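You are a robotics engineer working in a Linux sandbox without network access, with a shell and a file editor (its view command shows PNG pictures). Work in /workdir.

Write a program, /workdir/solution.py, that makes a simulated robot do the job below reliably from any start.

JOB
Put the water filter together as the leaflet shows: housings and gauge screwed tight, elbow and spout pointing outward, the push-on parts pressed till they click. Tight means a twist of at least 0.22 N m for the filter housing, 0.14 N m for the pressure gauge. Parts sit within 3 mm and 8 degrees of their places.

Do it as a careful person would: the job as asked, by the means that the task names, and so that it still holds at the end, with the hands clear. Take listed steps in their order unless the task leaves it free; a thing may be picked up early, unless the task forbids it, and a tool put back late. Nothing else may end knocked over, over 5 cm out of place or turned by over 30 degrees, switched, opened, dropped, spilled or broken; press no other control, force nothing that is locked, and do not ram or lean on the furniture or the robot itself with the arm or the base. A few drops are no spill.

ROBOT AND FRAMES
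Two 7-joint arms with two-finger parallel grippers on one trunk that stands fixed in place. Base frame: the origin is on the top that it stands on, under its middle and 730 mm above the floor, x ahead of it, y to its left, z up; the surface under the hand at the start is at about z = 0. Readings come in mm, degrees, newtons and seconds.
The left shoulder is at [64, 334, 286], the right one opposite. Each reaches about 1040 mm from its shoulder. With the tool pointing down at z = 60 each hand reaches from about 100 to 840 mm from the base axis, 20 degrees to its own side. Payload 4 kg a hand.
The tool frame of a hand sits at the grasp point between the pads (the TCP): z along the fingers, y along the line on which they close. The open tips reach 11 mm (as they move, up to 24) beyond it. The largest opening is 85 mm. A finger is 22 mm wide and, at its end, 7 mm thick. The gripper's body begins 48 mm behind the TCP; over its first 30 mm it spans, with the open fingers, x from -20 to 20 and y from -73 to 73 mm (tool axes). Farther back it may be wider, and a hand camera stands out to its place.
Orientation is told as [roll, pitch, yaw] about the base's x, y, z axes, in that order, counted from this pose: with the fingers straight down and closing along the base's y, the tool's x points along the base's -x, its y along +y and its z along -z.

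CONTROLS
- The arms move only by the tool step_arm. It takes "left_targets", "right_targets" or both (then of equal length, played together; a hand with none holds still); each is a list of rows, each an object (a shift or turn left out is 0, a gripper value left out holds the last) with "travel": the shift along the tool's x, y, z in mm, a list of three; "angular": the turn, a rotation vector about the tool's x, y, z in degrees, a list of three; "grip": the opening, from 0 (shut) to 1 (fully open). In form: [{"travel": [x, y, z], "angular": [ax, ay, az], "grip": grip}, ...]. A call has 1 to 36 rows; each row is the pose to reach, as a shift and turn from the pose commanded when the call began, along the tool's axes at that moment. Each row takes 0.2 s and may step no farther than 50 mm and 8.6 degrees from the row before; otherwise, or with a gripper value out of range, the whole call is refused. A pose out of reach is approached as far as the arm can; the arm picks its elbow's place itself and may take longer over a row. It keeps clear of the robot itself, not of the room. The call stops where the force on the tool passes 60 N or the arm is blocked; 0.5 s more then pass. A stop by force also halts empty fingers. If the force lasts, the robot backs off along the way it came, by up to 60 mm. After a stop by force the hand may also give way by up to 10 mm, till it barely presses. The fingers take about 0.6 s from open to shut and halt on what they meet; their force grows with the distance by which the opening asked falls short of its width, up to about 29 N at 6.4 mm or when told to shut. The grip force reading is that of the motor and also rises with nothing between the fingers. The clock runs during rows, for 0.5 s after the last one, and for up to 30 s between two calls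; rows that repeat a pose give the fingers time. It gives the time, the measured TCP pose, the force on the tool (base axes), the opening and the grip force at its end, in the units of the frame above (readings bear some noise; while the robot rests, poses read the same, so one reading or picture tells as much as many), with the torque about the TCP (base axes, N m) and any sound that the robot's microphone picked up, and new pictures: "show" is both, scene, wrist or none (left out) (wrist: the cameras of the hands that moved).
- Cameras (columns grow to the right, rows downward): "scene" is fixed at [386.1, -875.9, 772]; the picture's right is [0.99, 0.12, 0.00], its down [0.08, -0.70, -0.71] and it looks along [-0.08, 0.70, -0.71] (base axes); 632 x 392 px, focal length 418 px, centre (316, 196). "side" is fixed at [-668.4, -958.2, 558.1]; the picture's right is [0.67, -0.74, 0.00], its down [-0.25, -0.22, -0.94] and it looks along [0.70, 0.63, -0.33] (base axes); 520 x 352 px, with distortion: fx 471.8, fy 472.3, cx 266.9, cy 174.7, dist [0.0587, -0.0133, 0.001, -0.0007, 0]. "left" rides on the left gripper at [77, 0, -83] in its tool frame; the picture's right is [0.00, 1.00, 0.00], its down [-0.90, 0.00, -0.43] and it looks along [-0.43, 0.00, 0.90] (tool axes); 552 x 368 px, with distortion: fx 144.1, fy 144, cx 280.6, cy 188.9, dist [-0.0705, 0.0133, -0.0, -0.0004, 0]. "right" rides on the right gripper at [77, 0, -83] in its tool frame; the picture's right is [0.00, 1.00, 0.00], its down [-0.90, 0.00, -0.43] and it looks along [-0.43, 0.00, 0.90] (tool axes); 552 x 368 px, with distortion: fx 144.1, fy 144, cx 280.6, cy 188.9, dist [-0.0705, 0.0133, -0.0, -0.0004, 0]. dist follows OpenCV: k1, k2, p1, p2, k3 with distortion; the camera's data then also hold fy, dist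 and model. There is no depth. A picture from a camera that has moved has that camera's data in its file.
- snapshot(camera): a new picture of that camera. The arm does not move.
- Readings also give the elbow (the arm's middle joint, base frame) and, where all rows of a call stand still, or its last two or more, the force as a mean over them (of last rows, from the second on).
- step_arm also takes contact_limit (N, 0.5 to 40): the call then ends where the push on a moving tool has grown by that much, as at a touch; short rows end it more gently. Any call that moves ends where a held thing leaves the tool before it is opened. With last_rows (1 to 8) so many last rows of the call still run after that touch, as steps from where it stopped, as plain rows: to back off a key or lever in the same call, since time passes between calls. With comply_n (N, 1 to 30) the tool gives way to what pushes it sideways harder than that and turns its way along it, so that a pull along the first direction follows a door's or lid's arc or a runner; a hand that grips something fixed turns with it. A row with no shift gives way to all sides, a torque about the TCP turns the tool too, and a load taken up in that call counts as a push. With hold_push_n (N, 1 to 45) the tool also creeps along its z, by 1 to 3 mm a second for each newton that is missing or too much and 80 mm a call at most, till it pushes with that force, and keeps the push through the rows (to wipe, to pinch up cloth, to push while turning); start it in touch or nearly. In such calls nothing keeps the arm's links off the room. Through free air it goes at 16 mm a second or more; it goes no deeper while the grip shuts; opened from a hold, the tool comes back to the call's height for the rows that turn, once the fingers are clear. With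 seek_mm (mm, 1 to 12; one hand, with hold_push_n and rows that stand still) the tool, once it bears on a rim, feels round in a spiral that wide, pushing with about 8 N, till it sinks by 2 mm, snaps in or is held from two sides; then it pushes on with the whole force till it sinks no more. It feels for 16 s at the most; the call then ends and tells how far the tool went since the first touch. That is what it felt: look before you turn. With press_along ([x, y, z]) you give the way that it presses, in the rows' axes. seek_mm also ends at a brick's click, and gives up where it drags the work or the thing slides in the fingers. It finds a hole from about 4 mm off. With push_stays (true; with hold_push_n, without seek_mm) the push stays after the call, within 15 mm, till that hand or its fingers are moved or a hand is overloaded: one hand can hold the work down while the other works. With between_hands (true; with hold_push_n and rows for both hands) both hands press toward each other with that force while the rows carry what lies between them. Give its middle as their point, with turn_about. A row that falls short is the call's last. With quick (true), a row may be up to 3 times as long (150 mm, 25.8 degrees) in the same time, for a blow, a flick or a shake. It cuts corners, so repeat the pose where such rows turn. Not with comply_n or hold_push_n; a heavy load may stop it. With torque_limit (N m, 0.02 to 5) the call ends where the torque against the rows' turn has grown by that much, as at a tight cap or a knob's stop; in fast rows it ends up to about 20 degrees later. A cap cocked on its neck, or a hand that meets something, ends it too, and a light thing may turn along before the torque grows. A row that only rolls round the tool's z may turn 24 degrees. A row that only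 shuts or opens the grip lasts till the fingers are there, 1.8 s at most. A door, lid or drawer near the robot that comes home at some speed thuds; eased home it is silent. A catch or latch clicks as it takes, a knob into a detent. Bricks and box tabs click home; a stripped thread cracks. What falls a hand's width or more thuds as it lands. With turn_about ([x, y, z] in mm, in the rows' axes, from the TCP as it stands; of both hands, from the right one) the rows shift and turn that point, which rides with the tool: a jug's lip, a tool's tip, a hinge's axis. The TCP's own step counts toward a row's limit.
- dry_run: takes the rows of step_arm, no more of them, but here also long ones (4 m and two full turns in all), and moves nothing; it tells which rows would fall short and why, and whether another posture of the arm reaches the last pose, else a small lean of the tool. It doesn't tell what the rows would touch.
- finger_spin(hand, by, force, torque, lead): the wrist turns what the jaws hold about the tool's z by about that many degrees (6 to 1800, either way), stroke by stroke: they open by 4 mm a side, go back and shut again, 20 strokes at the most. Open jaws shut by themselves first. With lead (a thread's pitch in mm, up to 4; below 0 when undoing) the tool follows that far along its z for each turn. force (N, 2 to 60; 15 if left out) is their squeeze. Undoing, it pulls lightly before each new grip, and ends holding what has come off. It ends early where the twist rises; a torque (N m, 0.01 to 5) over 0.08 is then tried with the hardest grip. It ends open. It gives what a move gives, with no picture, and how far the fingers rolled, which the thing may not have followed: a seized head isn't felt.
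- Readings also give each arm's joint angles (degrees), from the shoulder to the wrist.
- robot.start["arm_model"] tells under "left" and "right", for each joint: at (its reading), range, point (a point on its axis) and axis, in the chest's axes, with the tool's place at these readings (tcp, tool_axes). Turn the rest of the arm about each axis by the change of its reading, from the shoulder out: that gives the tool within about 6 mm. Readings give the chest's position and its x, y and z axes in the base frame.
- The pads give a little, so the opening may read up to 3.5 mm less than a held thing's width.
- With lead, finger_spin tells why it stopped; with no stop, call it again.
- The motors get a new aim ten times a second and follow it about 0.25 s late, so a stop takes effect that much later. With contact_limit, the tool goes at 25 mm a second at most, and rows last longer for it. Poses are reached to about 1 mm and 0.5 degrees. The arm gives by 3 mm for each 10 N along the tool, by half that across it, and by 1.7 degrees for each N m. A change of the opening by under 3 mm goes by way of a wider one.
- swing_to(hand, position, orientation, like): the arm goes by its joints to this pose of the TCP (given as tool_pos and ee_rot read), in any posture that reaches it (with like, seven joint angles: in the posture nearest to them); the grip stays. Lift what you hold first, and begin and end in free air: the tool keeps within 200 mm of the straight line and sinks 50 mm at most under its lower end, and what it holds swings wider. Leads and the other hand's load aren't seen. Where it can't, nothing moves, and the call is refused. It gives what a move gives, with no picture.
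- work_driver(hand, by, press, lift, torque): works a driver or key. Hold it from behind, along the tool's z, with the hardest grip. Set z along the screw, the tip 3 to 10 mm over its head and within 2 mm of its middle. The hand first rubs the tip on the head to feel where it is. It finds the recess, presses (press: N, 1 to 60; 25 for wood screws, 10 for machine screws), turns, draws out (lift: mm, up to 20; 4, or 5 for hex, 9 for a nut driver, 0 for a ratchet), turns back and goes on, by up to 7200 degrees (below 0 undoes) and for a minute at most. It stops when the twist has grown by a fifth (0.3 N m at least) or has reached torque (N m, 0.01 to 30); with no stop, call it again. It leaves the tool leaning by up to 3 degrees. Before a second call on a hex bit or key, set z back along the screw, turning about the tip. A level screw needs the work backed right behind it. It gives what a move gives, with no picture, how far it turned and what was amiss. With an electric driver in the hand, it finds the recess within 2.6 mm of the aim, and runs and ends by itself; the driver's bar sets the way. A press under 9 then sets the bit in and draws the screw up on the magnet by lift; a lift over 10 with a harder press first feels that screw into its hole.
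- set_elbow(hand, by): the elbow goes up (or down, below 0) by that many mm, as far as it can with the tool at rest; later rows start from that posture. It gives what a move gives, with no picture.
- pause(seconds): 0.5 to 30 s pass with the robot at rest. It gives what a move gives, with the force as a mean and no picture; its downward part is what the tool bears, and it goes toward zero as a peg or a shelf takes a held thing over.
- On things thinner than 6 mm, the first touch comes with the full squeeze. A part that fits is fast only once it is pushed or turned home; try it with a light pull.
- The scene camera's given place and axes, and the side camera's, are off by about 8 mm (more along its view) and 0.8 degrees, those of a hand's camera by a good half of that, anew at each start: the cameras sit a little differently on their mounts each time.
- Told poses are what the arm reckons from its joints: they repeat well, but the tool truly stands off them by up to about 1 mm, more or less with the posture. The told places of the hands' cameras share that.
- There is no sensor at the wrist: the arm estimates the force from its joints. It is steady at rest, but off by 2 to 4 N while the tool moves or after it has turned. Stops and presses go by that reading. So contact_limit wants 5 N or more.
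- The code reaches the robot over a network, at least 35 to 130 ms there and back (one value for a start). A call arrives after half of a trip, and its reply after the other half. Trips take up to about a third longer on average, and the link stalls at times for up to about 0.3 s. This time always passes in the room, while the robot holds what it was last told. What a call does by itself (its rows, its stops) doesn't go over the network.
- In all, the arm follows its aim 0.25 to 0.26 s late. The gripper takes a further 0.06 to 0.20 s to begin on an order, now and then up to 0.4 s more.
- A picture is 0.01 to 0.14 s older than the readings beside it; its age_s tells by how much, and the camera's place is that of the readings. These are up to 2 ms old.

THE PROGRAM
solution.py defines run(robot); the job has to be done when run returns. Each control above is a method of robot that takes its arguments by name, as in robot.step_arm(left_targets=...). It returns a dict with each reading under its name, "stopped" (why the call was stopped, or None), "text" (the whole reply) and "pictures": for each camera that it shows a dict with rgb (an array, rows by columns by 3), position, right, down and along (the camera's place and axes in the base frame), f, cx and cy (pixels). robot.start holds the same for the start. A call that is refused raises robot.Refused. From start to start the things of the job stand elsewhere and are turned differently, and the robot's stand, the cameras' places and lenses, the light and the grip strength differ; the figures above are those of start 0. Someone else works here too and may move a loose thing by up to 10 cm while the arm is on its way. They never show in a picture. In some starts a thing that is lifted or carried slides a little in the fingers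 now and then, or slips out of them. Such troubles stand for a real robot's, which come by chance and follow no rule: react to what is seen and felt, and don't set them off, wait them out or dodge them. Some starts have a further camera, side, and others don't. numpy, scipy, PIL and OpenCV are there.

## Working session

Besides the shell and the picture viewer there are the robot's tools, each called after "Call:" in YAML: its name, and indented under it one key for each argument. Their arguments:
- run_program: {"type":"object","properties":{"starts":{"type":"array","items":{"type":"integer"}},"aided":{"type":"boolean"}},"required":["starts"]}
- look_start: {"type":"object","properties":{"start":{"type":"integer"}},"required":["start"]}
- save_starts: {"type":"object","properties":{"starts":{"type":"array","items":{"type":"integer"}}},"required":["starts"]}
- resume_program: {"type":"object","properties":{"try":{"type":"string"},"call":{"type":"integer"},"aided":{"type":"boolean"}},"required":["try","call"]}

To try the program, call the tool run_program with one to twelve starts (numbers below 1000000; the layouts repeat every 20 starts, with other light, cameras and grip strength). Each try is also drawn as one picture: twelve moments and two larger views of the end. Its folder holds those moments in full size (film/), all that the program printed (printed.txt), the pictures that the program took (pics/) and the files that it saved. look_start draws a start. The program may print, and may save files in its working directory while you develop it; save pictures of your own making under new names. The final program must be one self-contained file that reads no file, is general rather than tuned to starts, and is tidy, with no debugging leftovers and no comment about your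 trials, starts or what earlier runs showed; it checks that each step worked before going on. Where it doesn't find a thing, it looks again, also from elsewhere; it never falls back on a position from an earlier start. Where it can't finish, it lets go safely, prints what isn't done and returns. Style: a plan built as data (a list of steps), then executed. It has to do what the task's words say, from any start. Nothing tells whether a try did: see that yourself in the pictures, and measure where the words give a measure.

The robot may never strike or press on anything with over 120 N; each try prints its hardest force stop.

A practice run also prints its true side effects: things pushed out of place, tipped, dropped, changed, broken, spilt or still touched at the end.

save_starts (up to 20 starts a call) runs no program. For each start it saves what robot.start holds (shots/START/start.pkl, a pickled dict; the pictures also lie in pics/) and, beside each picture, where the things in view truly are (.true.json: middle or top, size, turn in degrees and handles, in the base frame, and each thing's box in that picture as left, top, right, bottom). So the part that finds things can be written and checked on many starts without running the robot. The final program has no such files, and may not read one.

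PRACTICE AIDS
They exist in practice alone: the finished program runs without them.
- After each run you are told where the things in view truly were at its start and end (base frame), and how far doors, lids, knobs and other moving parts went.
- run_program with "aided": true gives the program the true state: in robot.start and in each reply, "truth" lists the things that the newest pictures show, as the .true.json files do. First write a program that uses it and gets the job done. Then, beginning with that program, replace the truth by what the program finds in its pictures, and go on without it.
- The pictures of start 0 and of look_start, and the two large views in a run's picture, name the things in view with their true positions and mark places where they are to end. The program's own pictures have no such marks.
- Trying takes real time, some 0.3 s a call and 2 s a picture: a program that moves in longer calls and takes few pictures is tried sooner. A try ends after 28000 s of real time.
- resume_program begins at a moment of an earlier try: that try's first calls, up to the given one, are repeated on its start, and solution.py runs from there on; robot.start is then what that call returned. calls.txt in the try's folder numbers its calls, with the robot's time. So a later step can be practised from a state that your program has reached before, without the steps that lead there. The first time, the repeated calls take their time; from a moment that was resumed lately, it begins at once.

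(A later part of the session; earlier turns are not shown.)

View /workdir/tmp/m0.png

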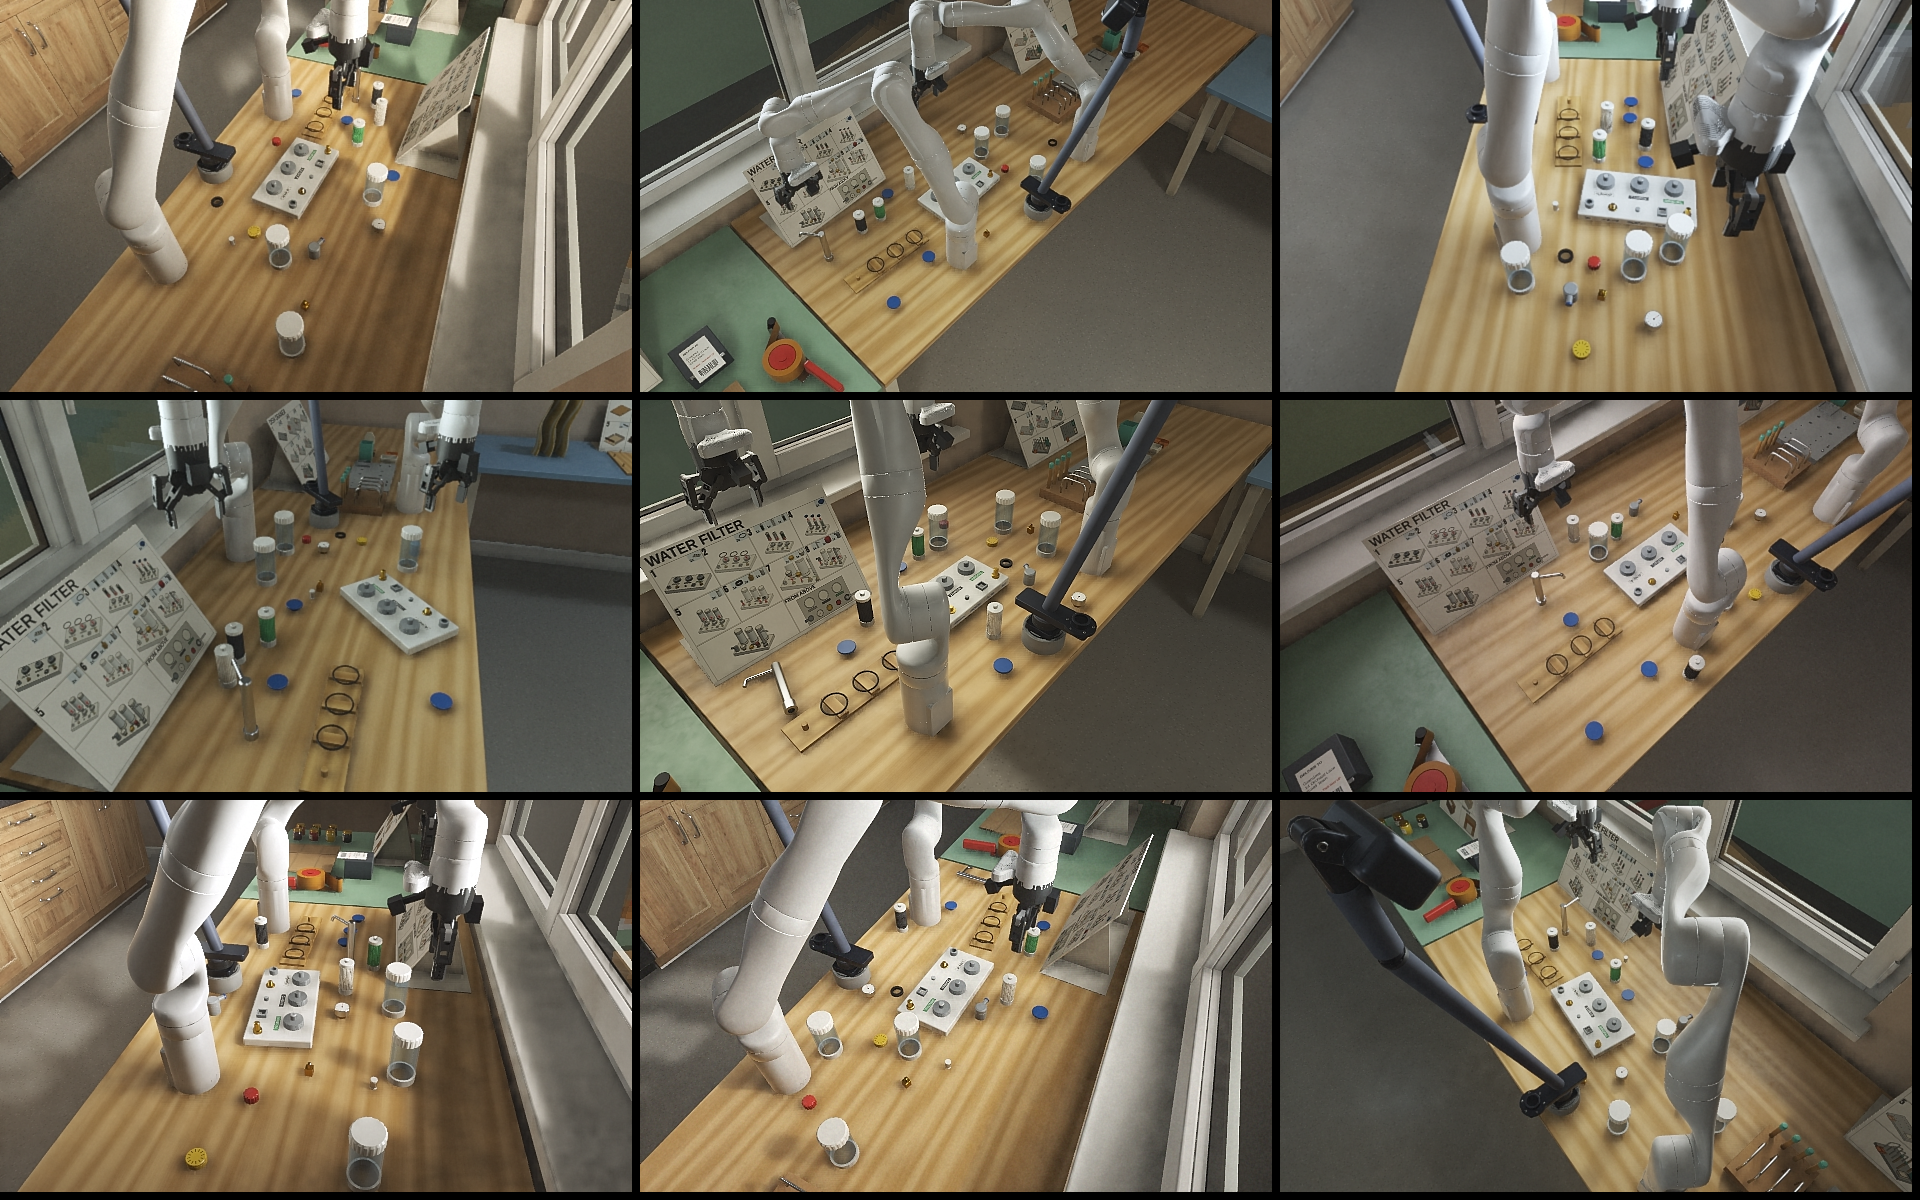

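```bash
cd /workdir && cat > camlib.py <<'E'
import numpy as np, cv2, pickle, json
def K(p): return np.array([[p['f'],0,p['cx']],[0,p.get('fy',p['f']),p['cy']],[0,0,1.]])
def D(p): return np.array(p.get('dist',[0,0,0,0,0]),float)
def Rc(p): return np.array([p['right'],p['down'],p['along']],float).T
def rays(p,uv):
    uv=np.array(uv,float).reshape(-1,1,2)
    n=cv2.undistortPointsIter(uv,K(p),D(p),None,None,(3,50,1e-9)).reshape(-1,2)
    return np.c_[n,np.ones(len(n))]@Rc(p).T
def onz(p,uv,z=0):
    r=rays(p,uv); o=np.array(p['position'],float)
    return o+r*((z-o[2])/r[:,2])[:,None]
def proj(p,X):
    X=np.array(X,float).reshape(-1,3)
    c=(X-np.array(p['position']))@Rc(p)
    return cv2.projectPoints(c,np.zeros(3),np.zeros(3),K(p),D(p))[0].reshape(-1,2)
def tri(obs):
    A=np.zeros((3,3));b=np.zeros(3)
    for p,uv in obs:
        r=rays(p,uv)[0];r/=np.linalg.norm(r);M=np.eye(3)-np.outer(r,r);A+=M;b+=M@np.array(p['position'])
    return np.linalg.solve(A,b)
def start(s): return pickle.load(open(f'/workdir/shots/{s}/start.pkl','rb'))
E
python3 -c "
from camlib import *
d=start(0);P=d['pictures']
print(onz(P['left'],[[838/3,562/3],[1243/3,612/3]]))
print(onz(P['scene'],[[1152/3,512/3],[1275/3,535/3]]))
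d=start(8);P=d['pictures']
from PIL import Image
for s in (5,4):
  im=Image.open(f'shots/{s}/pics/000_scene.png').crop((0,60,260,392)); im.resize((im.width*4,im.height*4),Image.LANCZOS).save(f'tmp/l{s}.png')
"
```

```text
[[467.55818588  11.54244729   0.        ]
 [521.82292142 430.08322069   0.        ]]
[[472.92021022  11.30492714   0.        ]
 [584.00167566  -7.41514258   0.        ]]
```

View /workdir/tmp/l5.png

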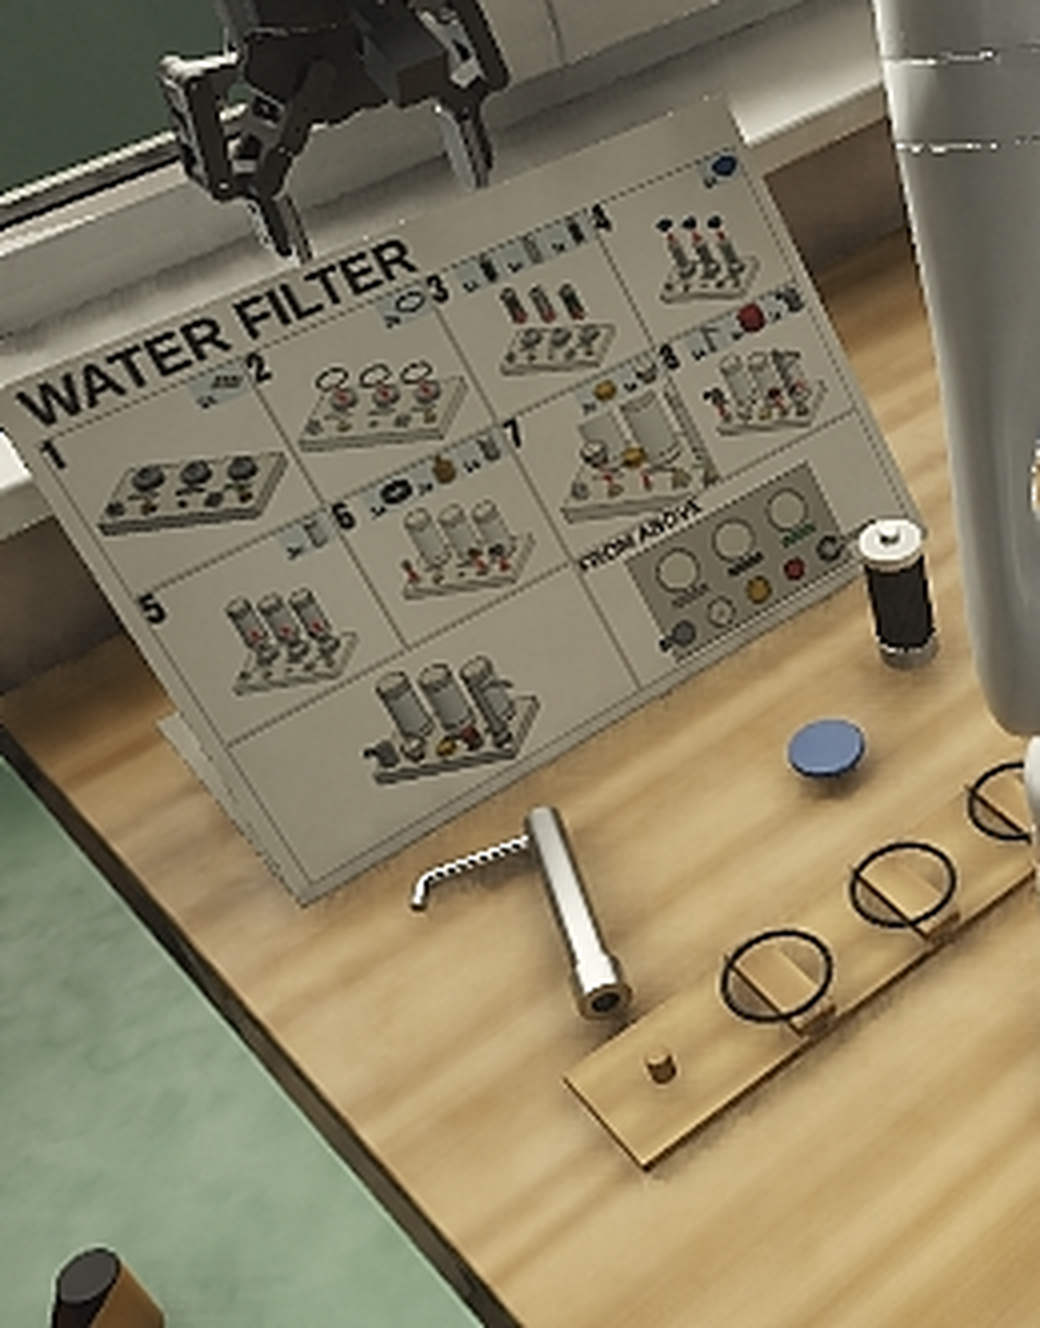

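View /workdir/tmp/side.png

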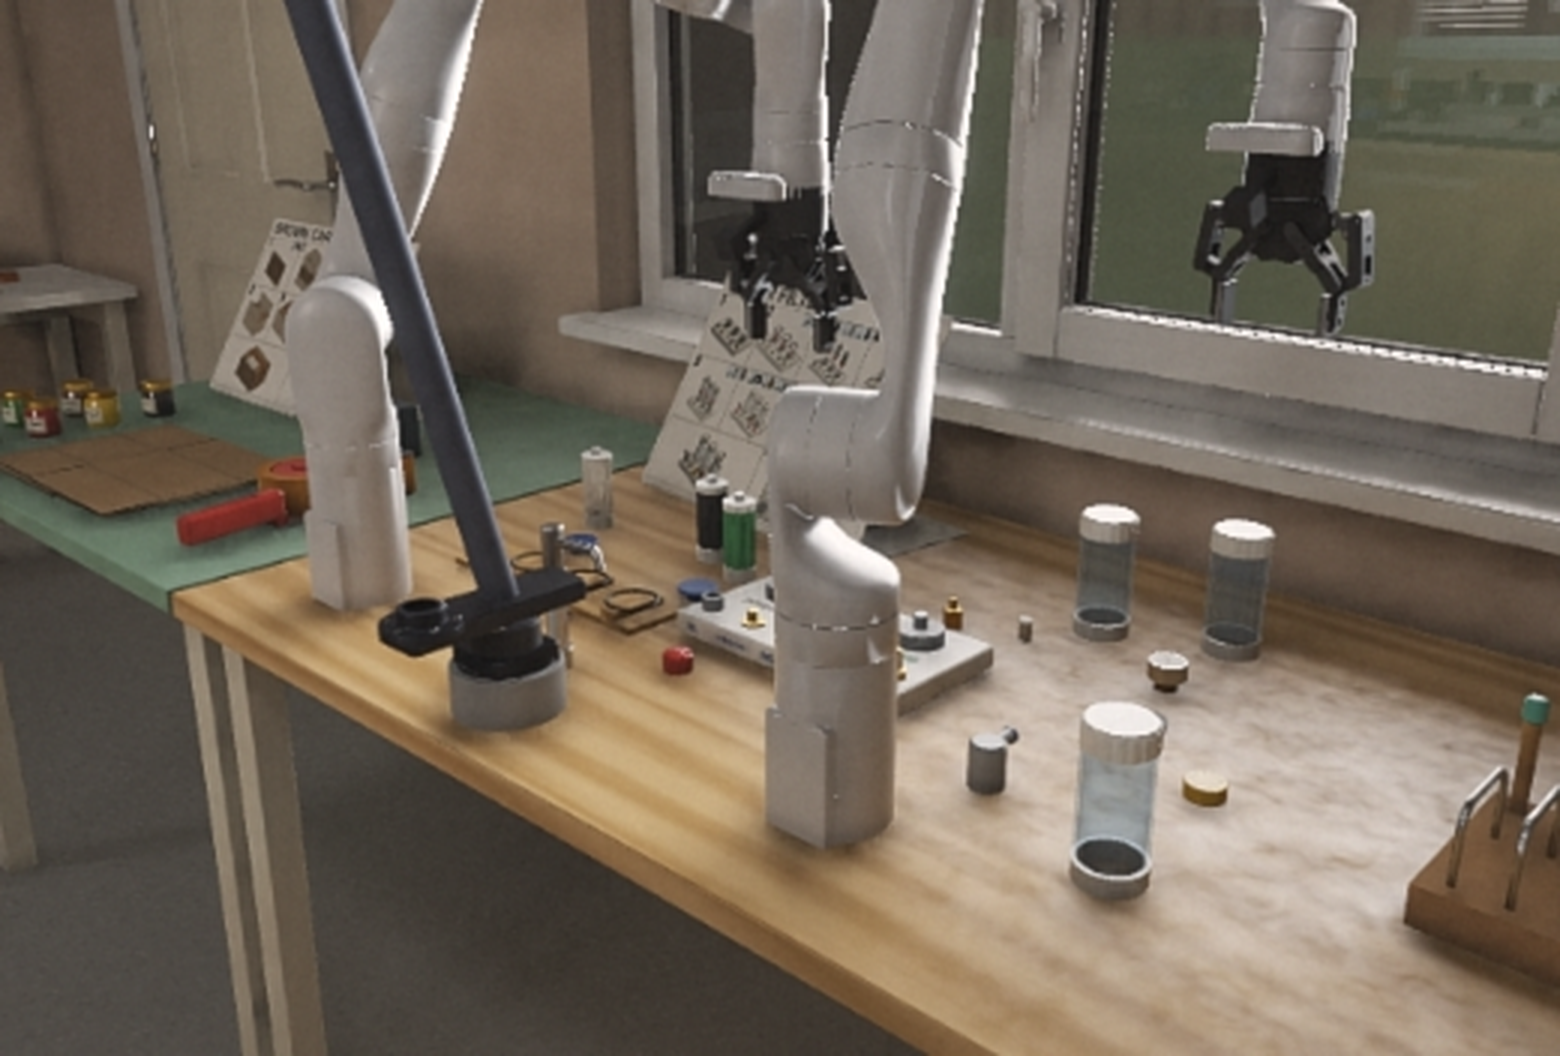

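```bash
cd /workdir && cat > devlib.py <<'E'
import numpy as np, cv2, pickle, json, time
from scipy.spatial.transform import Rotation as Rot
R0=np.diag([-1.,1,-1])
def rot(rpy): return Rot.from_euler('xyz',rpy,degrees=True).as_matrix()@R0
def rpy(R): return Rot.from_matrix(R@R0).as_euler('xyz',degrees=True)
class Dev:
    def __init__(s,robot):
        s.r=robot; s.last=dict(robot.start); s.n=0
    def up(s,r):
        s.last.update(r); s.rep=r; return r
    def pose(s,h): return np.array(s.last[h+'_tool_pos']),rot(s.last[h+'_ee_rot'])
    def move(s,h,p=None,R=None,grip=None,step=45,astep=8,hold=0,**kw):
        p0,Ra=s.pose(h)
        d=np.zeros(3) if p is None else Ra.T@(np.array(p,float)-p0)
        if R is not None and np.ndim(R)==1: R=rot(R)
        a=np.zeros(3) if R is None else Rot.from_matrix(Ra.T@R).as_rotvec(degrees=True)
        n=int(max(1,np.ceil(np.linalg.norm(d)/step),np.ceil(np.linalg.norm(a)/astep)))
        n=min(n,36-hold)
        rows=[dict(travel=(d*k/n).tolist(),angular=(a*k/n).tolist()) for k in list(range(1,n+1))+[n]*hold]
        if grip is not None:
            for r in rows: r['grip']=grip
        r=s.up(s.r.step_arm(**{h+'_targets':rows},**kw))
        if r['stopped']: print('STOPPED',r['stopped'])
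        return r
    def say(s,h,tag=''):
        r=s.last
        extra=[l for l in r['text'].split('\n') if not l.startswith(('left_','right_','chest','clock'))]
        print(tag,'t',r['clock'],*[r[h+k] for k in ('_tool_pos','_ee_rot','_force','_ft_torque','_gripper_width','_gripper_force')],extra)
    def snap(s,c,name):
        r=s.r.snapshot(camera=c)
        pickle.dump(dict(pic=r['pictures'][c],truth=r.get('truth'),state={k:v for k,v in s.last.items() if k not in('pictures','truth')}),open(name+'.pkl','wb'))
        return r
E
cat > body.py <<'E'
def run(robot):
    d=Dev(robot)
    print(robot.start.keys(), dir(robot))
    # leaflet
    for i,(y,z) in enumerate([(220,230),(110,230),(330,230)]):
        x=468+ (y-11)*0.129+ z*0.42-90
        r=d.move('left',[x,y,z],[0,-45,-7.3]); d.say('left')
        r=d.snap('left',f'leaf{i}')
    print(r['text'],r.keys())
    d.move('left',[300,200,250],[0,0,0])
    d.move('left',[330,0,200],[0,25,0]); d.say('left'); r=d.snap('left','a0'); print(r['truth'])
    d.move('left',[300,-70,110],[0,25,0]); d.say('left'); r=d.snap('left','a1'); print(r['truth'])
    d.move('left',[300,-190,110],[0,25,0]); d.say('left'); r=d.snap('left','a2'); print(r['truth'])
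    d.move('left',[300,100,300],[0,0,0])
    d.move('right',[400,-460,200],[0,25,0]); d.say('right'); r=d.snap('right','b0'); print(r['truth'])
    d.move('right',[380,-460,70],[0,0,0]); d.say('right'); r=d.snap('right','b1'); print(r['truth'])
E
cat devlib.py body.py > solution.py
```

```text
(no output)
```

Call:
run_program:
  starts: [0]
  aided: true

```text
start 0: the program ran to its end; ended at 27 s after 18 calls; force stops 0; side effects: none; picture: runs/002_start0/film.png
truly, at the start (base frame, mm): filter base middle [283.0, -129.0, 28.0], turned -90.0 degrees; sealing ring middle [210.0, 235.0, 19.0], turned 89.0 degrees; white cartridge middle [369.0, 322.0, 49.0], turned 127.0 degrees; centering cap middle [125.0, 163.0, 8.0], turned 114.0 degrees; sealing ring middle [209.0, 155.0, 19.0], turned 89.0 degrees; black cartridge middle [385.0, 141.0, 49.0], turned 9.0 degrees; centering cap middle [294.0, 266.0, 8.0], turned -4.0 degrees; sealing ring middle [208.0, 75.0, 19.0], turned 89.0 degrees; green cartridge middle [360.0, 73.0, 49.0], turned -62.0 degrees; centering cap middle [289.0, 63.0, 8.0], turned 12.0 degrees; inlet screen middle [434.0, -252.0, 12.0], turned 129.0 degrees; spout collar middle [351.0, -431.0, 4.0], turned 11.0 degrees; filter housing middle [507.0, -293.0, 62.0], turned -7.0 degrees; filter housing middle [554.0, -407.0, 62.0], turned 14.0 degrees; filter housing middle [128.0, -529.0, 62.0], turned -110.0 degrees; inlet elbow middle [183.0, -391.0, 20.0], turned -178.0 degrees
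truly, at the end (base frame, mm): filter base middle [283.0, -129.0, 28.0], turned -90.0 degrees; sealing ring middle [210.0, 235.0, 19.0], turned 89.0 degrees; white cartridge middle [369.0, 322.0, 49.0], turned 127.0 degrees; centering cap middle [125.0, 163.0, 8.0], turned 114.0 degrees; sealing ring middle [209.0, 155.0, 19.0], turned 89.0 degrees; black cartridge middle [385.0, 141.0, 49.0], turned 9.0 degrees; centering cap middle [294.0, 266.0, 8.0], turned -4.0 degrees; sealing ring middle [208.0, 75.0, 19.0], turned 89.0 degrees; green cartridge middle [360.0, 73.0, 49.0], turned -62.0 degrees; centering cap middle [289.0, 63.0, 8.0], turned 12.0 degrees; inlet screen middle [434.0, -252.0, 12.0], turned 129.0 degrees; spout collar middle [351.0, -431.0, 4.0], turned 11.0 degrees; filter housing middle [507.0, -293.0, 62.0], turned -7.0 degrees; filter housing middle [554.0, -407.0, 62.0], turned 14.0 degrees; filter housing middle [128.0, -529.0, 62.0], turned -110.0 degrees; inlet elbow middle [183.0, -391.0, 20.0], turned -178.0 degrees
 'centre': [183.0, -391.0, 20.0], 'size': [50.0, 31.0, 40.0], 'yaw': -178.0, 'tilt': 0, 'foot_top_z': [0.0, 40.0]}]
 t 26.3 [380.3, -460.2, 69.9] [0.0, 0.2, -0.4] [0.0, 2.5, -1.4] [-0.34, 0.25, -0.1] 85.1 0.0 ["right joints allow a turn about the tool's z of: [90.0, -360.0]"]
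[{'name': 'filter base', 'centre': [283.0, -129.0, 28.0], 'size': [280.0, 150.0, 55.0], 'yaw': -90.0, 'tilt': 0, 'foot_top_z': [0.0, 55.0]}, {'name': 'sealing ring', 'centre': [210.0, 235.0, 19.0], 'size': [56.0, 56.0, 4.0], 'yaw': 89.0, 'tilt': 0, 'foot_top_z': [17.0, 21.0]}, {'name': 'white cartridge', 'centre': [369.0, 322.0, 49.0], 'size': [36.0, 36.0, 98.0], 'yaw': 127.0, 'tilt': 0, 'foot_top_z': [0.0, 98.0]}, {'name': 'centering cap', 'centre': [125.0, 163.0, 8.0], 'size': [43.0, 43.0, 15.0], 'yaw': 114.0, 'tilt': 0, 'foot_top_z': [0.0, 15.0]}, {'name': 'sealing ring', 'centre': [209.0, 155.0, 19.0], 'size': [56.0, 56.0, 4.0], 'yaw': 89.0, 'tilt': 0, 'foot_top_z': [17.0, 21.0]}, {'name': 'black cartridge', 'centre': [385.0, 141.0, 49.0], 'size': [36.0, 36.0, 98.0], 'yaw': 9.0, 'tilt': 0, 'foot_top_z': [0.0, 98.0]}, {'name': 'centering cap', 'centre': [294.0, 266.0, 8.0], 'size': [43.0, 43.0, 15.0], 'yaw': -4.0, 'tilt': 0, 'foot_top_z': [0.0, 15.0]}, {'name': 'sealing ring', 'centre': [208.0, 75.0, 19.0], 'size': [56.0, 56.0, 4.0], 'yaw': 89.0, 'tilt': 0, 'foot_top_z': [17.0, 21.0]}, {'name': 'green cartridge', 'centre': [360.0, 73.0, 49.0], 'size': [36.0, 36.0, 98.0], 'yaw': -62.0, 'tilt': 0, 'foot_top_z': [0.0, 98.0]}, {'name': 'centering cap', 'centre': [289.0, 63.0, 8.0], 'size': [43.0, 43.0, 15.0], 'yaw': 12.0, 'tilt': 0, 'foot_top_z': [0.0, 15.0]}, {'name': 'inlet screen', 'centre': [434.0, -252.0, 12.0], 'size': [14.0, 14.0, 24.0], 'yaw': 129.0, 'tilt': 0, 'foot_top_z': [0.0, 24.0]}, {'name': 'spout collar', 'centre': [351.0, -431.0, 4.0], 'size': [36.0, 36.0, 8.0], 'yaw': 11.0, 'tilt': 0, 'foot_top_z': [0.0, 8.0]}, {'name': 'filter housing', 'centre': [507.0, -293.0, 62.0], 'size': [56.0, 56.0, 124.0], 'yaw': -7.0, 'tilt': 0, 'foot_top_z': [0.0, 124.0]}, {'name':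 'filter housing', 'centre': [554.0, -407.0, 62.0], 'size': [56.0, 56.0, 124.0], 'yaw': 14.0, 'tilt': 0, 'foot_top_z': [0.0, 124.0]}, {'name': 'filter housing', 'centre': [128.0, -529.0, 62.0], 'size': [56.0, 56.0, 124.0], 'yaw': -110.0, 'tilt': 0, 'foot_top_z': [0.0, 124.0]}, {'name': 'inlet elbow', 'centre': [183.0, -391.0, 20.0], 'size': [50.0, 31.0, 40.0], 'yaw': -178.0, 'tilt': 0, 'foot_top_z': [0.0, 40.0]}]
```

```bash
cd /workdir; ls -R runs | head -60; cut -c1-330 runs/002_start0/printed.txt; cat runs/002_start0/calls.txt | cut -c1-200
cat > sheet.py <<'E'
import sys,pickle,numpy as np
from PIL import Image
def load(f):
    if f.endswith('.pkl'): return Image.fromarray(pickle.load(open(f,'rb'))['pic']['rgb'])
    return Image.open(f).convert('RGB')
def sheet(ims,cols,out,scale=1):
    ims=[i if isinstance(i,Image.Image) else Image.fromarray(i) for i in ims]
    ims=[i.resize((int(i.width*scale),int(i.height*scale)),Image.BICUBIC) for i in ims]
    w=max(i.width for i in ims);h=max(i.height for i in ims)
    W=Image.new('RGB',(w*cols,h*((len(ims)+cols-1)//cols)))
    for k,i in enumerate(ims): W.paste(i,(w*(k%cols),h*(k//cols)))
    W.save(out)
if __name__=='__main__':
    sheet([load(f) for f in sys.argv[3:]],int(sys.argv[1]),'/workdir/tmp/s.png',float(sys.argv[2]))
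E
python3 -c "
from sheet import *
sheet([load(f'runs/002_start0/leaf{i}.pkl').rotate(180) for i in (0,1)],1,'tmp/s.png',2.5)"
```

```text
runs:
002_start0

runs/002_start0:
a0.pkl
a1.pkl
a2.pkl
b0.pkl
b1.pkl
calls.txt
film
film.png
leaf0.pkl
leaf1.pkl
leaf2.pkl
pics
printed.txt
solution.py

runs/002_start0/film:
00_0s.png
01_0s.png
02_6s.png
03_6s.png
04_6s.png
05_14s.png
06_14s.png
07_22s.png
08_22s.png
09_22s.png
10_27s.png
11_27s.png

runs/002_start0/pics:
000_left.json
000_left.png
000_right.json
000_right.png
000_scene.json
000_scene.png
000_side.json
000_side.png
002_left.json
002_left.png
005_left.json
005_left.png
007_left.json
007_left.png
011_left.json
011_left.png
013_left.json
013_left.png
015_left.json
015_left.png
019_right.json
019_right.png
021_right.json
021_right.png
dict_keys(['stopped', 'text', 'clock', 'left_tool_pos', 'left_ee_rot', 'left_force', 'left_ft_torque', 'left_gripper_width', 'left_gripper_force', 'left_joint angles', 'left_elbow', 'right_tool_pos', 'right_ee_rot', 'right_force', 'right_ft_torque', 'right_gripper_width', 'right_gripper_force', 'right_joint angles', 'right_elbow
 t 4.2 [501.7, 220.0, 230.1] [0.0, -45.1, -7.2] [-1.8, -0.9, 0.7] [-0.07, 0.03, 0.16] 85.1 0.1 ["left joints allow a turn about the tool's z of: [180.0, -230.0]"]
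 t 6.0 [487.1, 109.9, 229.6] [0.2, -45.1, -7.6] [-0.9, 0.8, 0.3] [-0.28, 0.13, -0.04] 85.1 0.0 ["left joints allow a turn about the tool's z of: [110.0, -230.0]"]
 t 8.6 [515.2, 330.2, 229.7] [-0.2, -44.7, -7.3] [-0.8, -1.0, 0.1] [-0.09, 0.12, 0.16] 85.1 0.0 ["left joints allow a turn about the tool's z of: [150.0, -270.0]"]
taken dict_keys(['stopped', 'text', 'taken', 'truth', 'pictures'])
 t 16.8 [330.2, -0.0, 200.9] [0.0, 25.3, 0.1] [-1.0, 0.6, -1.0] [0.06, -0.15, -0.01] 85.1 0.0 ["left joints allow a turn about the tool's z of: [100.0, -360.0]"]
[{'name': 'filter base', 'centre': [283.0, -129.0, 28.0], 'size': [280.0, 150.0, 55.0], 'yaw': -90.0, 'tilt': 0, 'foot_top_z': [0.0, 55.0]}, {'name': 'sealing ring', 'centre': [210.0, 235.0, 19.0], 'size': [56.0, 56.0, 4.0], 'yaw': 89.0, 'tilt': 0, 'foot_top_z': [17.0, 21.0]}, {'name': 'white cartridge', 'centre': [369.0, 322.0,
 t 18.1 [300.3, -70.3, 109.7] [-0.1, 25.0, -0.1] [-0.9, 1.0, -0.3] [-0.05, -0.15, 0.18] 85.1 0.1 ["left joints allow a turn about the tool's z of: [100.0, -340.0]"]
[{'name': 'filter base', 'centre': [283.0, -129.0, 28.0], 'size': [280.0, 150.0, 55.0], 'yaw': -90.0, 'tilt': 0, 'foot_top_z': [0.0, 55.0]}, {'name': 'sealing ring', 'centre': [210.0, 235.0, 19.0], 'size': [56.0, 56.0, 4.0], 'yaw': 89.0, 'tilt': 0, 'foot_top_z': [17.0, 21.0]}, {'name': 'white cartridge', 'centre': [369.0, 322.0,
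 t 19.4 [299.4, -189.9, 109.7] [-0.1, 25.0, -0.1] [-1.0, 0.9, -1.6] [-0.01, -0.17, 0.04] 85.1 0.2 ["left joints allow a turn about the tool's z of: [90.0, -310.0]"]
[{'name': 'filter base', 'centre': [283.0, -129.0, 28.0], 'size': [280.0, 150.0, 55.0], 'yaw': -90.0, 'tilt': 0, 'foot_top_z': [0.0, 55.0]}, {'name': 'sealing ring', 'centre': [210.0, 235.0, 19.0], 'size': [56.0, 56.0, 4.0], 'yaw': 89.0, 'tilt': 0, 'foot_top_z': [17.0, 21.0]}, {'name': 'white cartridge', 'centre': [369.0, 322.0,
 t 24.6 [400.3, -460.2, 199.7] [0.0, 25.0, 0.1] [1.5, 1.2, -0.8] [-0.11, 0.35, 0.3] 85.1 0.0 ["right joints allow a turn about the tool's z of: [80.0, -360.0]"]
[{'name': 'filter base', 'centre': [283.0, -129.0, 28.0], 'size': [280.0, 150.0, 55.0], 'yaw': -90.0, 'tilt': 0, 'foot_top_z': [0.0, 55.0]}, {'name': 'sealing ring', 'centre': [210.0, 235.0, 19.0], 'size': [56.0, 56.0, 4.0], 'yaw': 89.0, 'tilt': 0, 'foot_top_z': [17.0, 21.0]}, {'name': 'white cartridge', 'centre': [369.0, 322.0,
 t 26.3 [380.3, -460.2, 69.9] [0.0, 0.2, -0.4] [0.0, 2.5, -1.4] [-0.34, 0.25, -0.1] 85.1 0.0 ["right joints allow a turn about the tool's z of: [90.0, -360.0]"]
[{'name': 'filter base', 'centre': [283.0, -129.0, 28.0], 'size': [280.0, 150.0, 55.0], 'yaw': -90.0, 'tilt': 0, 'foot_top_z': [0.0, 55.0]}, {'name': 'sealing ring', 'centre': [210.0, 235.0, 19.0], 'size': [56.0, 56.0, 4.0], 'yaw': 89.0, 'tilt': 0, 'foot_top_z': [17.0, 21.0]}, {'name': 'white cartridge', 'centre': [369.0, 322.0,
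1 4.2 s step_arm
2 4.3 s snapshot
3 6.0 s step_arm
4 6.1 s snapshot
5 8.6 s step_arm
6 8.7 s snapshot
7 14.5 s step_arm
8 16.8 s step_arm
9 16.9 s snapshot
10 18.1 s step_arm
11 18.2 s snapshot
12 19.4 s step_arm
13 19.5 s snapshot
14 22.4 s step_arm
15 24.6 s step_arm
16 24.7 s snapshot
17 26.3 s step_arm
18 26.3 s snapshot
```

View /workdir/tmp/s.png

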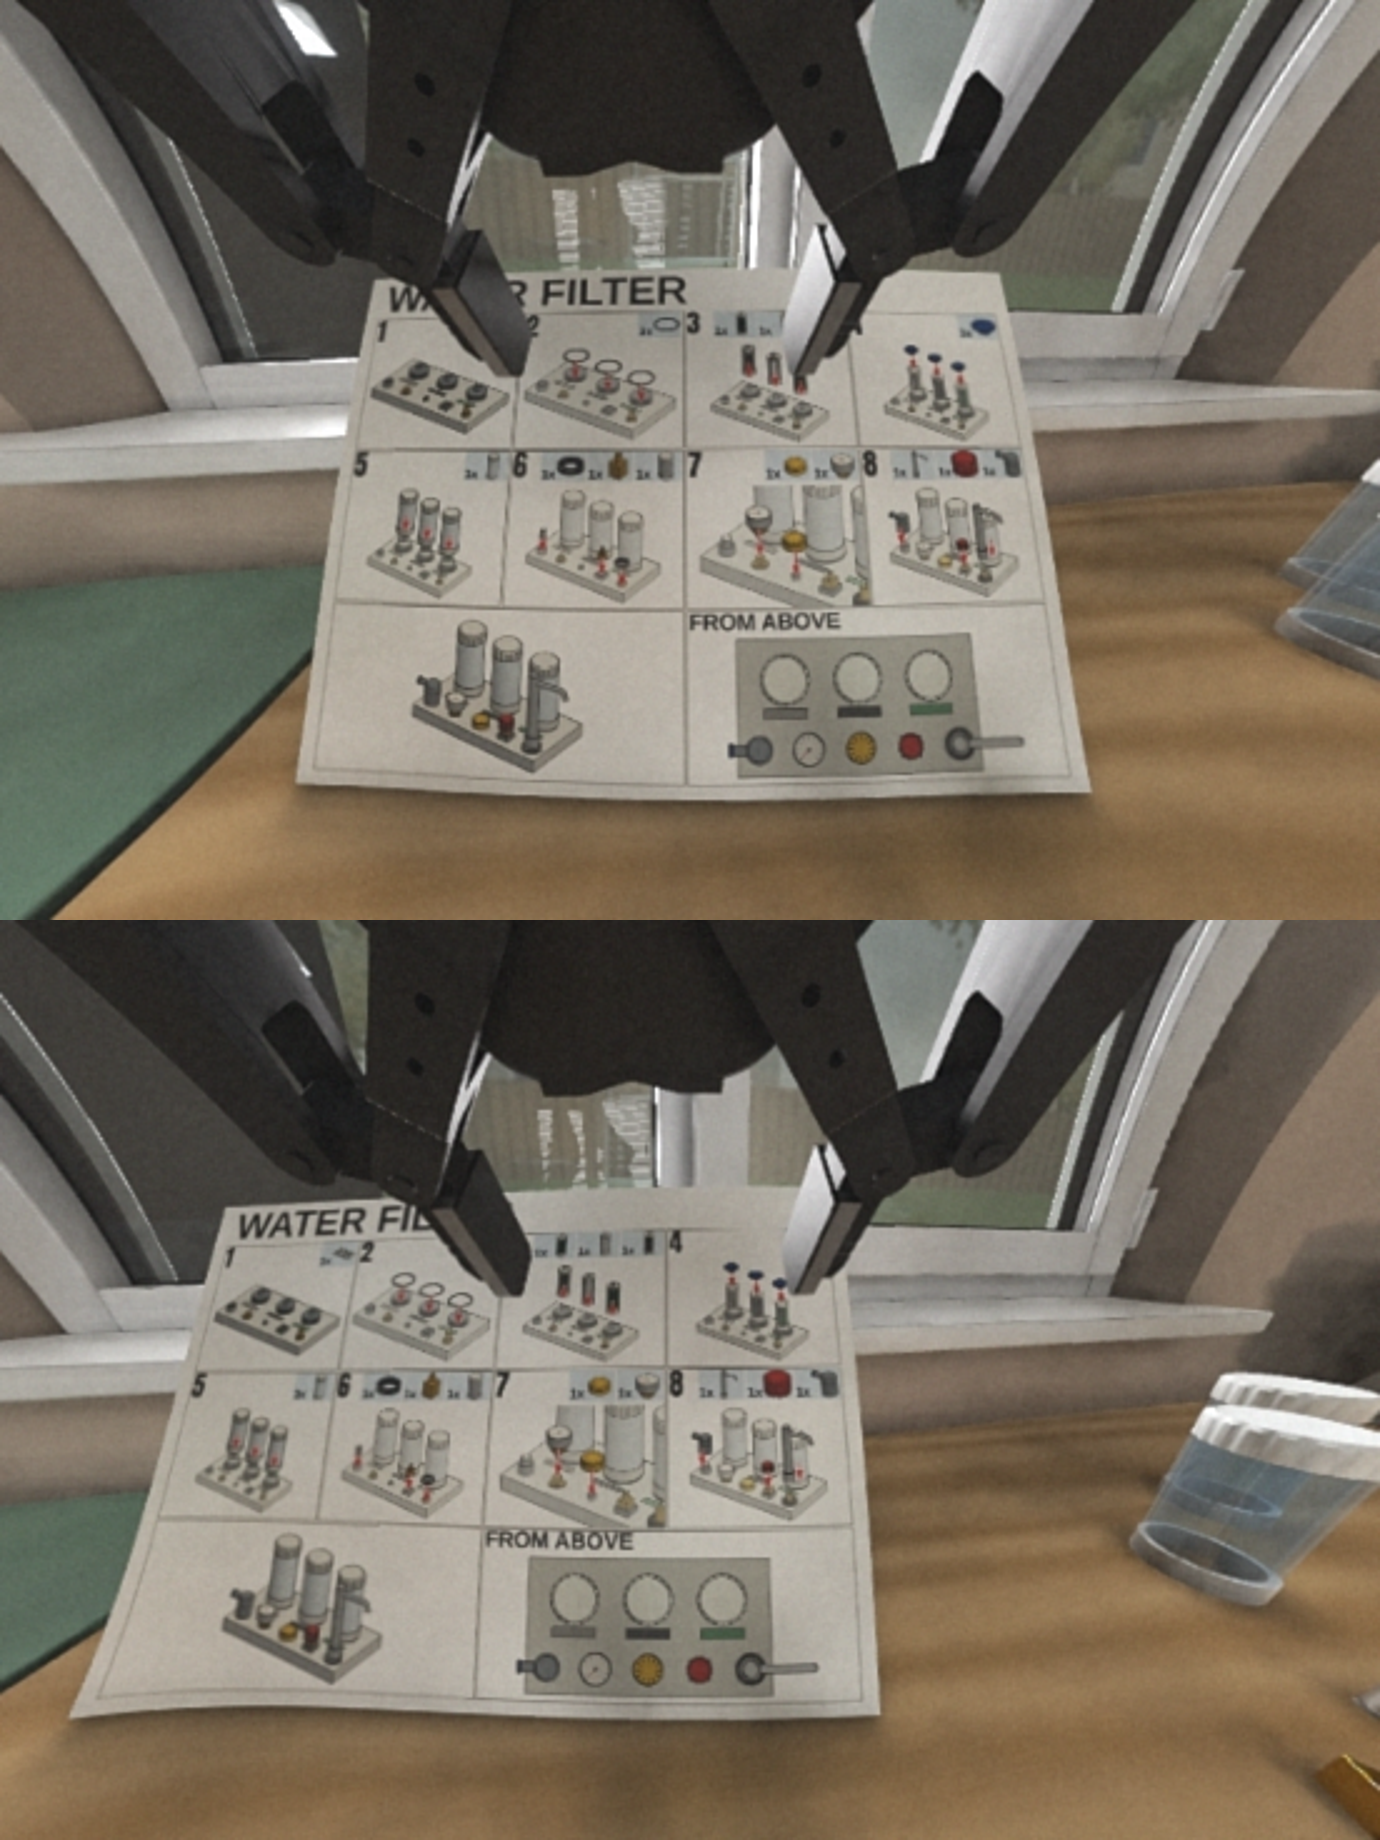

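```bash
cd /workdir && python3 sheet.py 2 1.7 runs/002_start0/{a1,a2,b0,b1}.pkl
```

```text
(no output)
```

View /workdir/tmp/s.png

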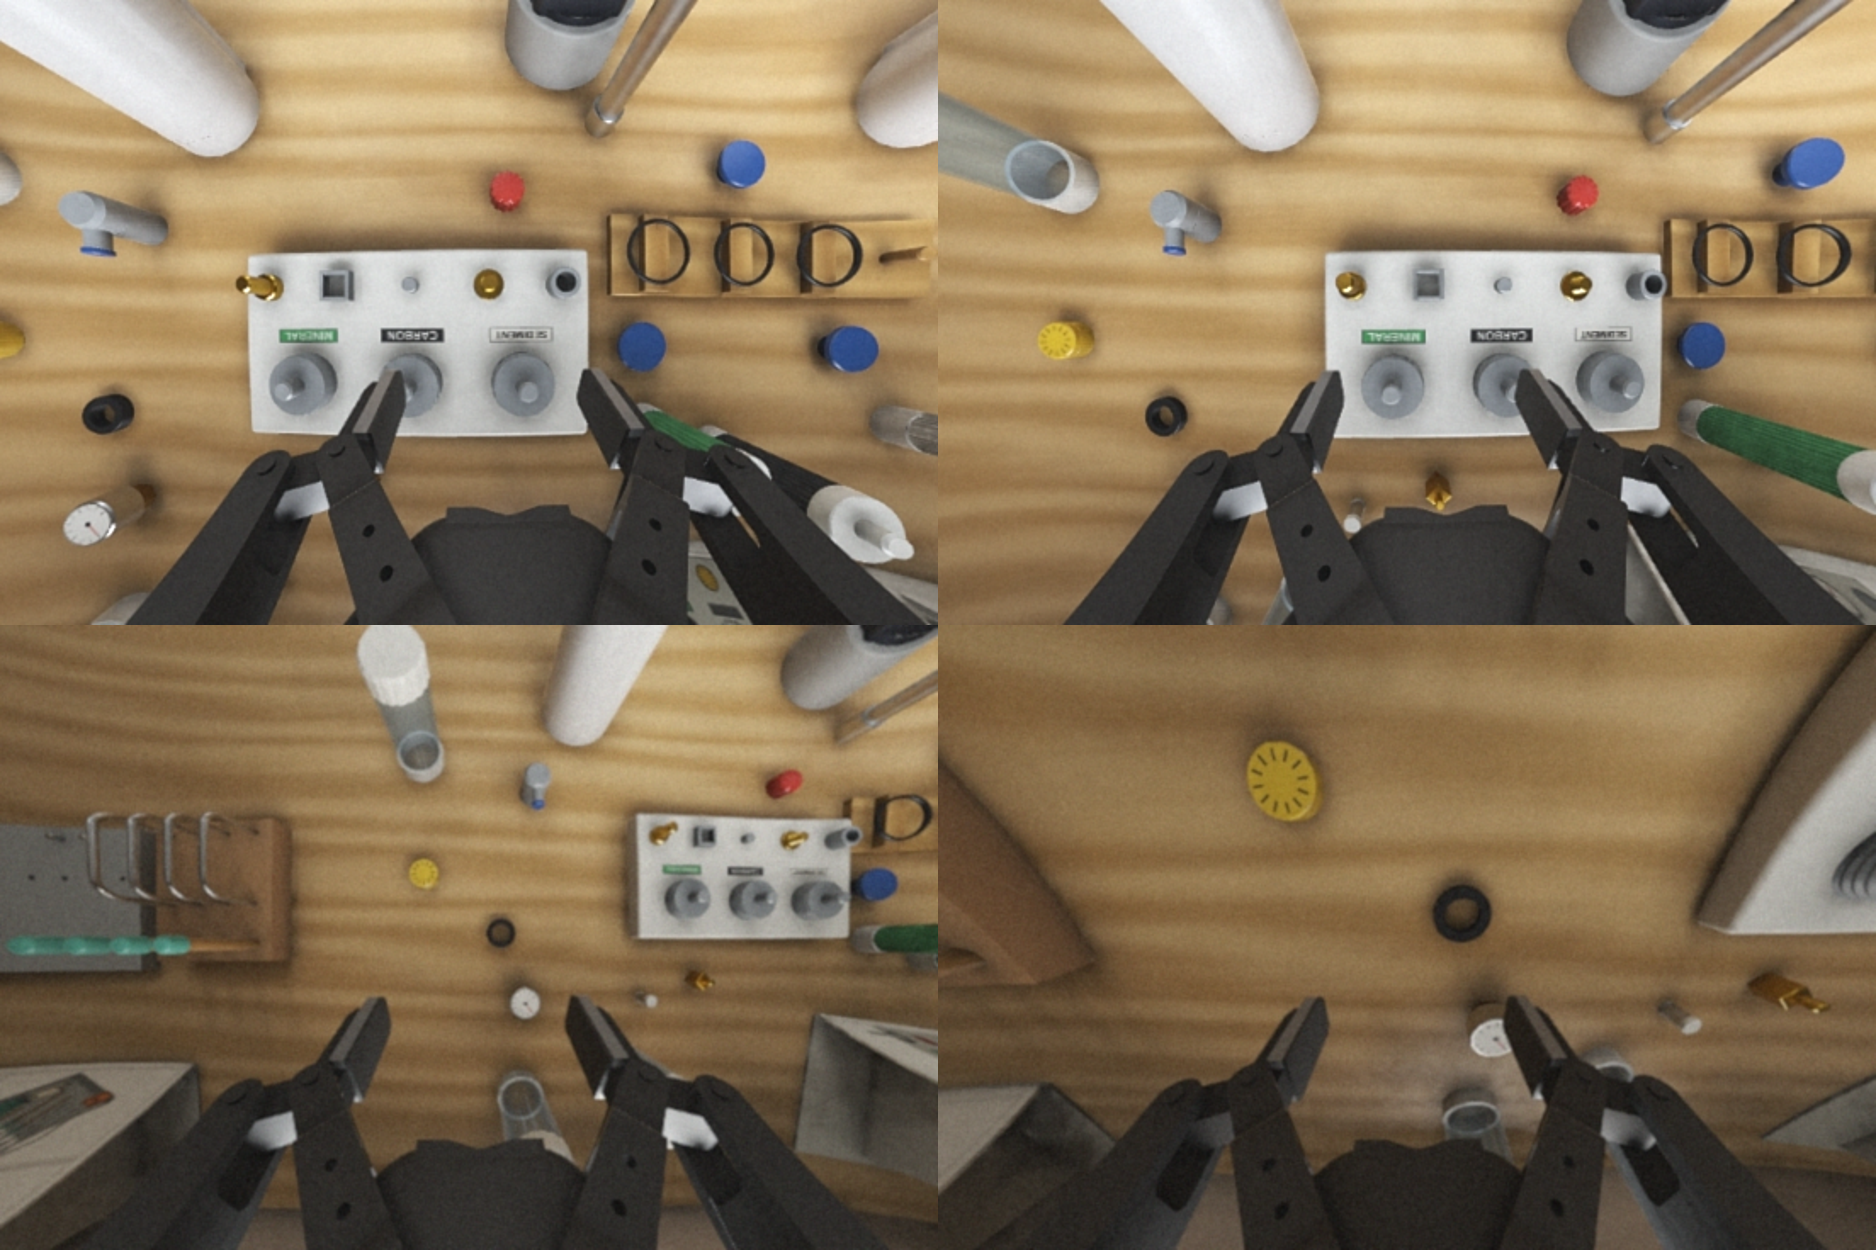

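```bash
cd /workdir && python3 -c "
from camlib import *
L=lambda n:pickle.load(open(f'runs/002_start0/{n}.pkl','rb'))['pic']
a1,a2,b0,b1=[L(n) for n in ('a1','a2','b0','b1')]
f=lambda x,y:((x%938)/1.7,(y%625)/1.7)
print('knob',tri([(a1,f(507,188)),(a2,f(1580,192))]))
print('spoutfoot',onz(a1,f(600,125)),onz(a2,f(1660,130)))
print('gauge',tri([(a1,f(88,524)),(b0,f(525,1002))]))
print('dial',tri([(a2,f(1057,341)),(b0,f(423,873)),(b1,f(1280,780))]))
print('valve',onz(a2,f(1438,484),5))
l0,l1=L('leaf0'),L('leaf1')
g=lambda x,y:(551-x/2.5,367-(y%920)/2.5)
print(tri([(l0,g(375,280)),(l1,g(225,1207))]),tri([(l0,g(297,782)),(l1,g(70,1717))]),tri([(l0,g(1092,793)),(l1,g(880,1715))]))
"; grep -h -A14 gauge shots/2/pics/*.true.json | head -3 | grep -o '{"name": "pressure gauge[^}]*}' | head -1; head -1 runs/002_start0/printed.txt | cut -c330-; python3 -c "import torch" ; pip list 2>/dev/null
```

```text
knob [154.5512293  -44.78614454  11.92631218]
spoutfoot [[85.38140562 44.71222165  0.        ]] [[83.116402  47.1675014  0.       ]]
gauge [ 437.46021916 -403.42226739   25.28597481]
dial [ 281.50579501 -525.87032897   12.26710336]
valve [[ 414.65695666 -169.38128872    5.        ]]
[668.60962146 405.34386978 263.43346527] [521.99586924 425.22949343   3.68597241] [462.94501895   9.71376727   9.0887913 ]
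{"name": "pressure gauge", "centre": [461.0, -98.0, 14.0], "size": [36.0, 36.0, 28.0], "yaw": -125.0, "tilt": 0, "foot_top_z": [0.0, 28.0], "box": [-20, 169, 20, 186]}
w', 'chest position', 'chest axes', 'truth', 'pictures', 'arm_model']) ['Refused', '__class__', '__delattr__', '__dict__', '__dir__', '__doc__', '__eq__', '__firstlineno__', '__format__', '__ge__', '__getattr__', '__getattribute__', '__getstate__', '__gt__', '__hash__', '__init__', '__init_subclass__', '__le__', '__lt__', '__module__', '__ne__', '__new__', '__reduce__', '__reduce_ex__', '__repr__', '__setattr__', '__sizeof__', '__static_attributes__', '__str__', '__subclasshook__', '__weakref__', '_answer', '_n', 'start']Traceback (most recent call last):
  File "<string>", line 1, in <module>
    import torch
ModuleNotFoundError: No module named 'torch'
```

```bash
cd /workdir && cat > body.py <<'E'
CAM=np.array([77,0,-83.])
def run(robot):
    d=Dev(robot); J=[]
    def mv(h,p,r,**k):
        d.move(h,p,r,**k); J.append((h,d.last[h+'_tool_pos'],d.last[h+'_ee_rot'],d.last[h+'_joint angles'],d.last[h+'_elbow'])); print(J[-1])
    def view(h,c,r,name):
        mv(h,np.array(c)-rot(r)@CAM,r); d.snap(h,name)
    mv('right',[450,-600,330],[0,0,0])
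    view('left',[280,-129,250],[0,25,0],'c0')
    view('left',[280,-129,200],[0,0,80],'c1')
    view('left',[260,-129,150],[0,0,0],'c2')
    view('left',[240,-70,150],[0,0,0],'c3')
    view('left',[240,-220,150],[0,0,0],'c4')
    view('left',[280,-100,160],[0,0,-90],'c5')
    view('left',[330,-129,160],[0,0,-179],'c6')
    view('left',[300,-129,220],[0,20,-179],'c7')
    mv('left',[300,-129,200],[0,0,-90])
    mv('left',[300,-129,200],[0,0,0])
    for i,y in enumerate((-40,-110,-170,-230)):
        view('left',[190,y,100],[0,-35,-20],f's{i}')
    mv('left',[300,-129,250],[0,0,0])
    mv('left',[260,150,250],[0,0,0])
    view('left',[200,155,125],[0,0,0],'ring0')
    view('left',[190,200,70],[0,-40,0],'ring1')
    view('left',[220,90,105],[0,-35,0],'cart0')
    view('left',[320,90,200],[0,-10,0],'cart1')
    mv('left',[300,150,300],[0,0,0])
    mv('left',[200,100,300],[0,0,-90])
    view('left',[100,70,290],[0,0,-90],'sp0')
    view('left',[200,100,270],[0,0,-150],'sp1')
    view('left',[250,130,150],[0,0,-150],'sp2')
    mv('left',[200,100,300],[0,0,-90])
    mv('left',[350,300,350],[0,0,0])
    mv('right',[400,-450,300],[0,0,0])
    mv('right',[400,-450,250],[0,0,-90])
    mv('right',[380,-450,250],[0,0,0])
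E
cat devlib.py body.py > solution.py
```

```text
(no output)
```

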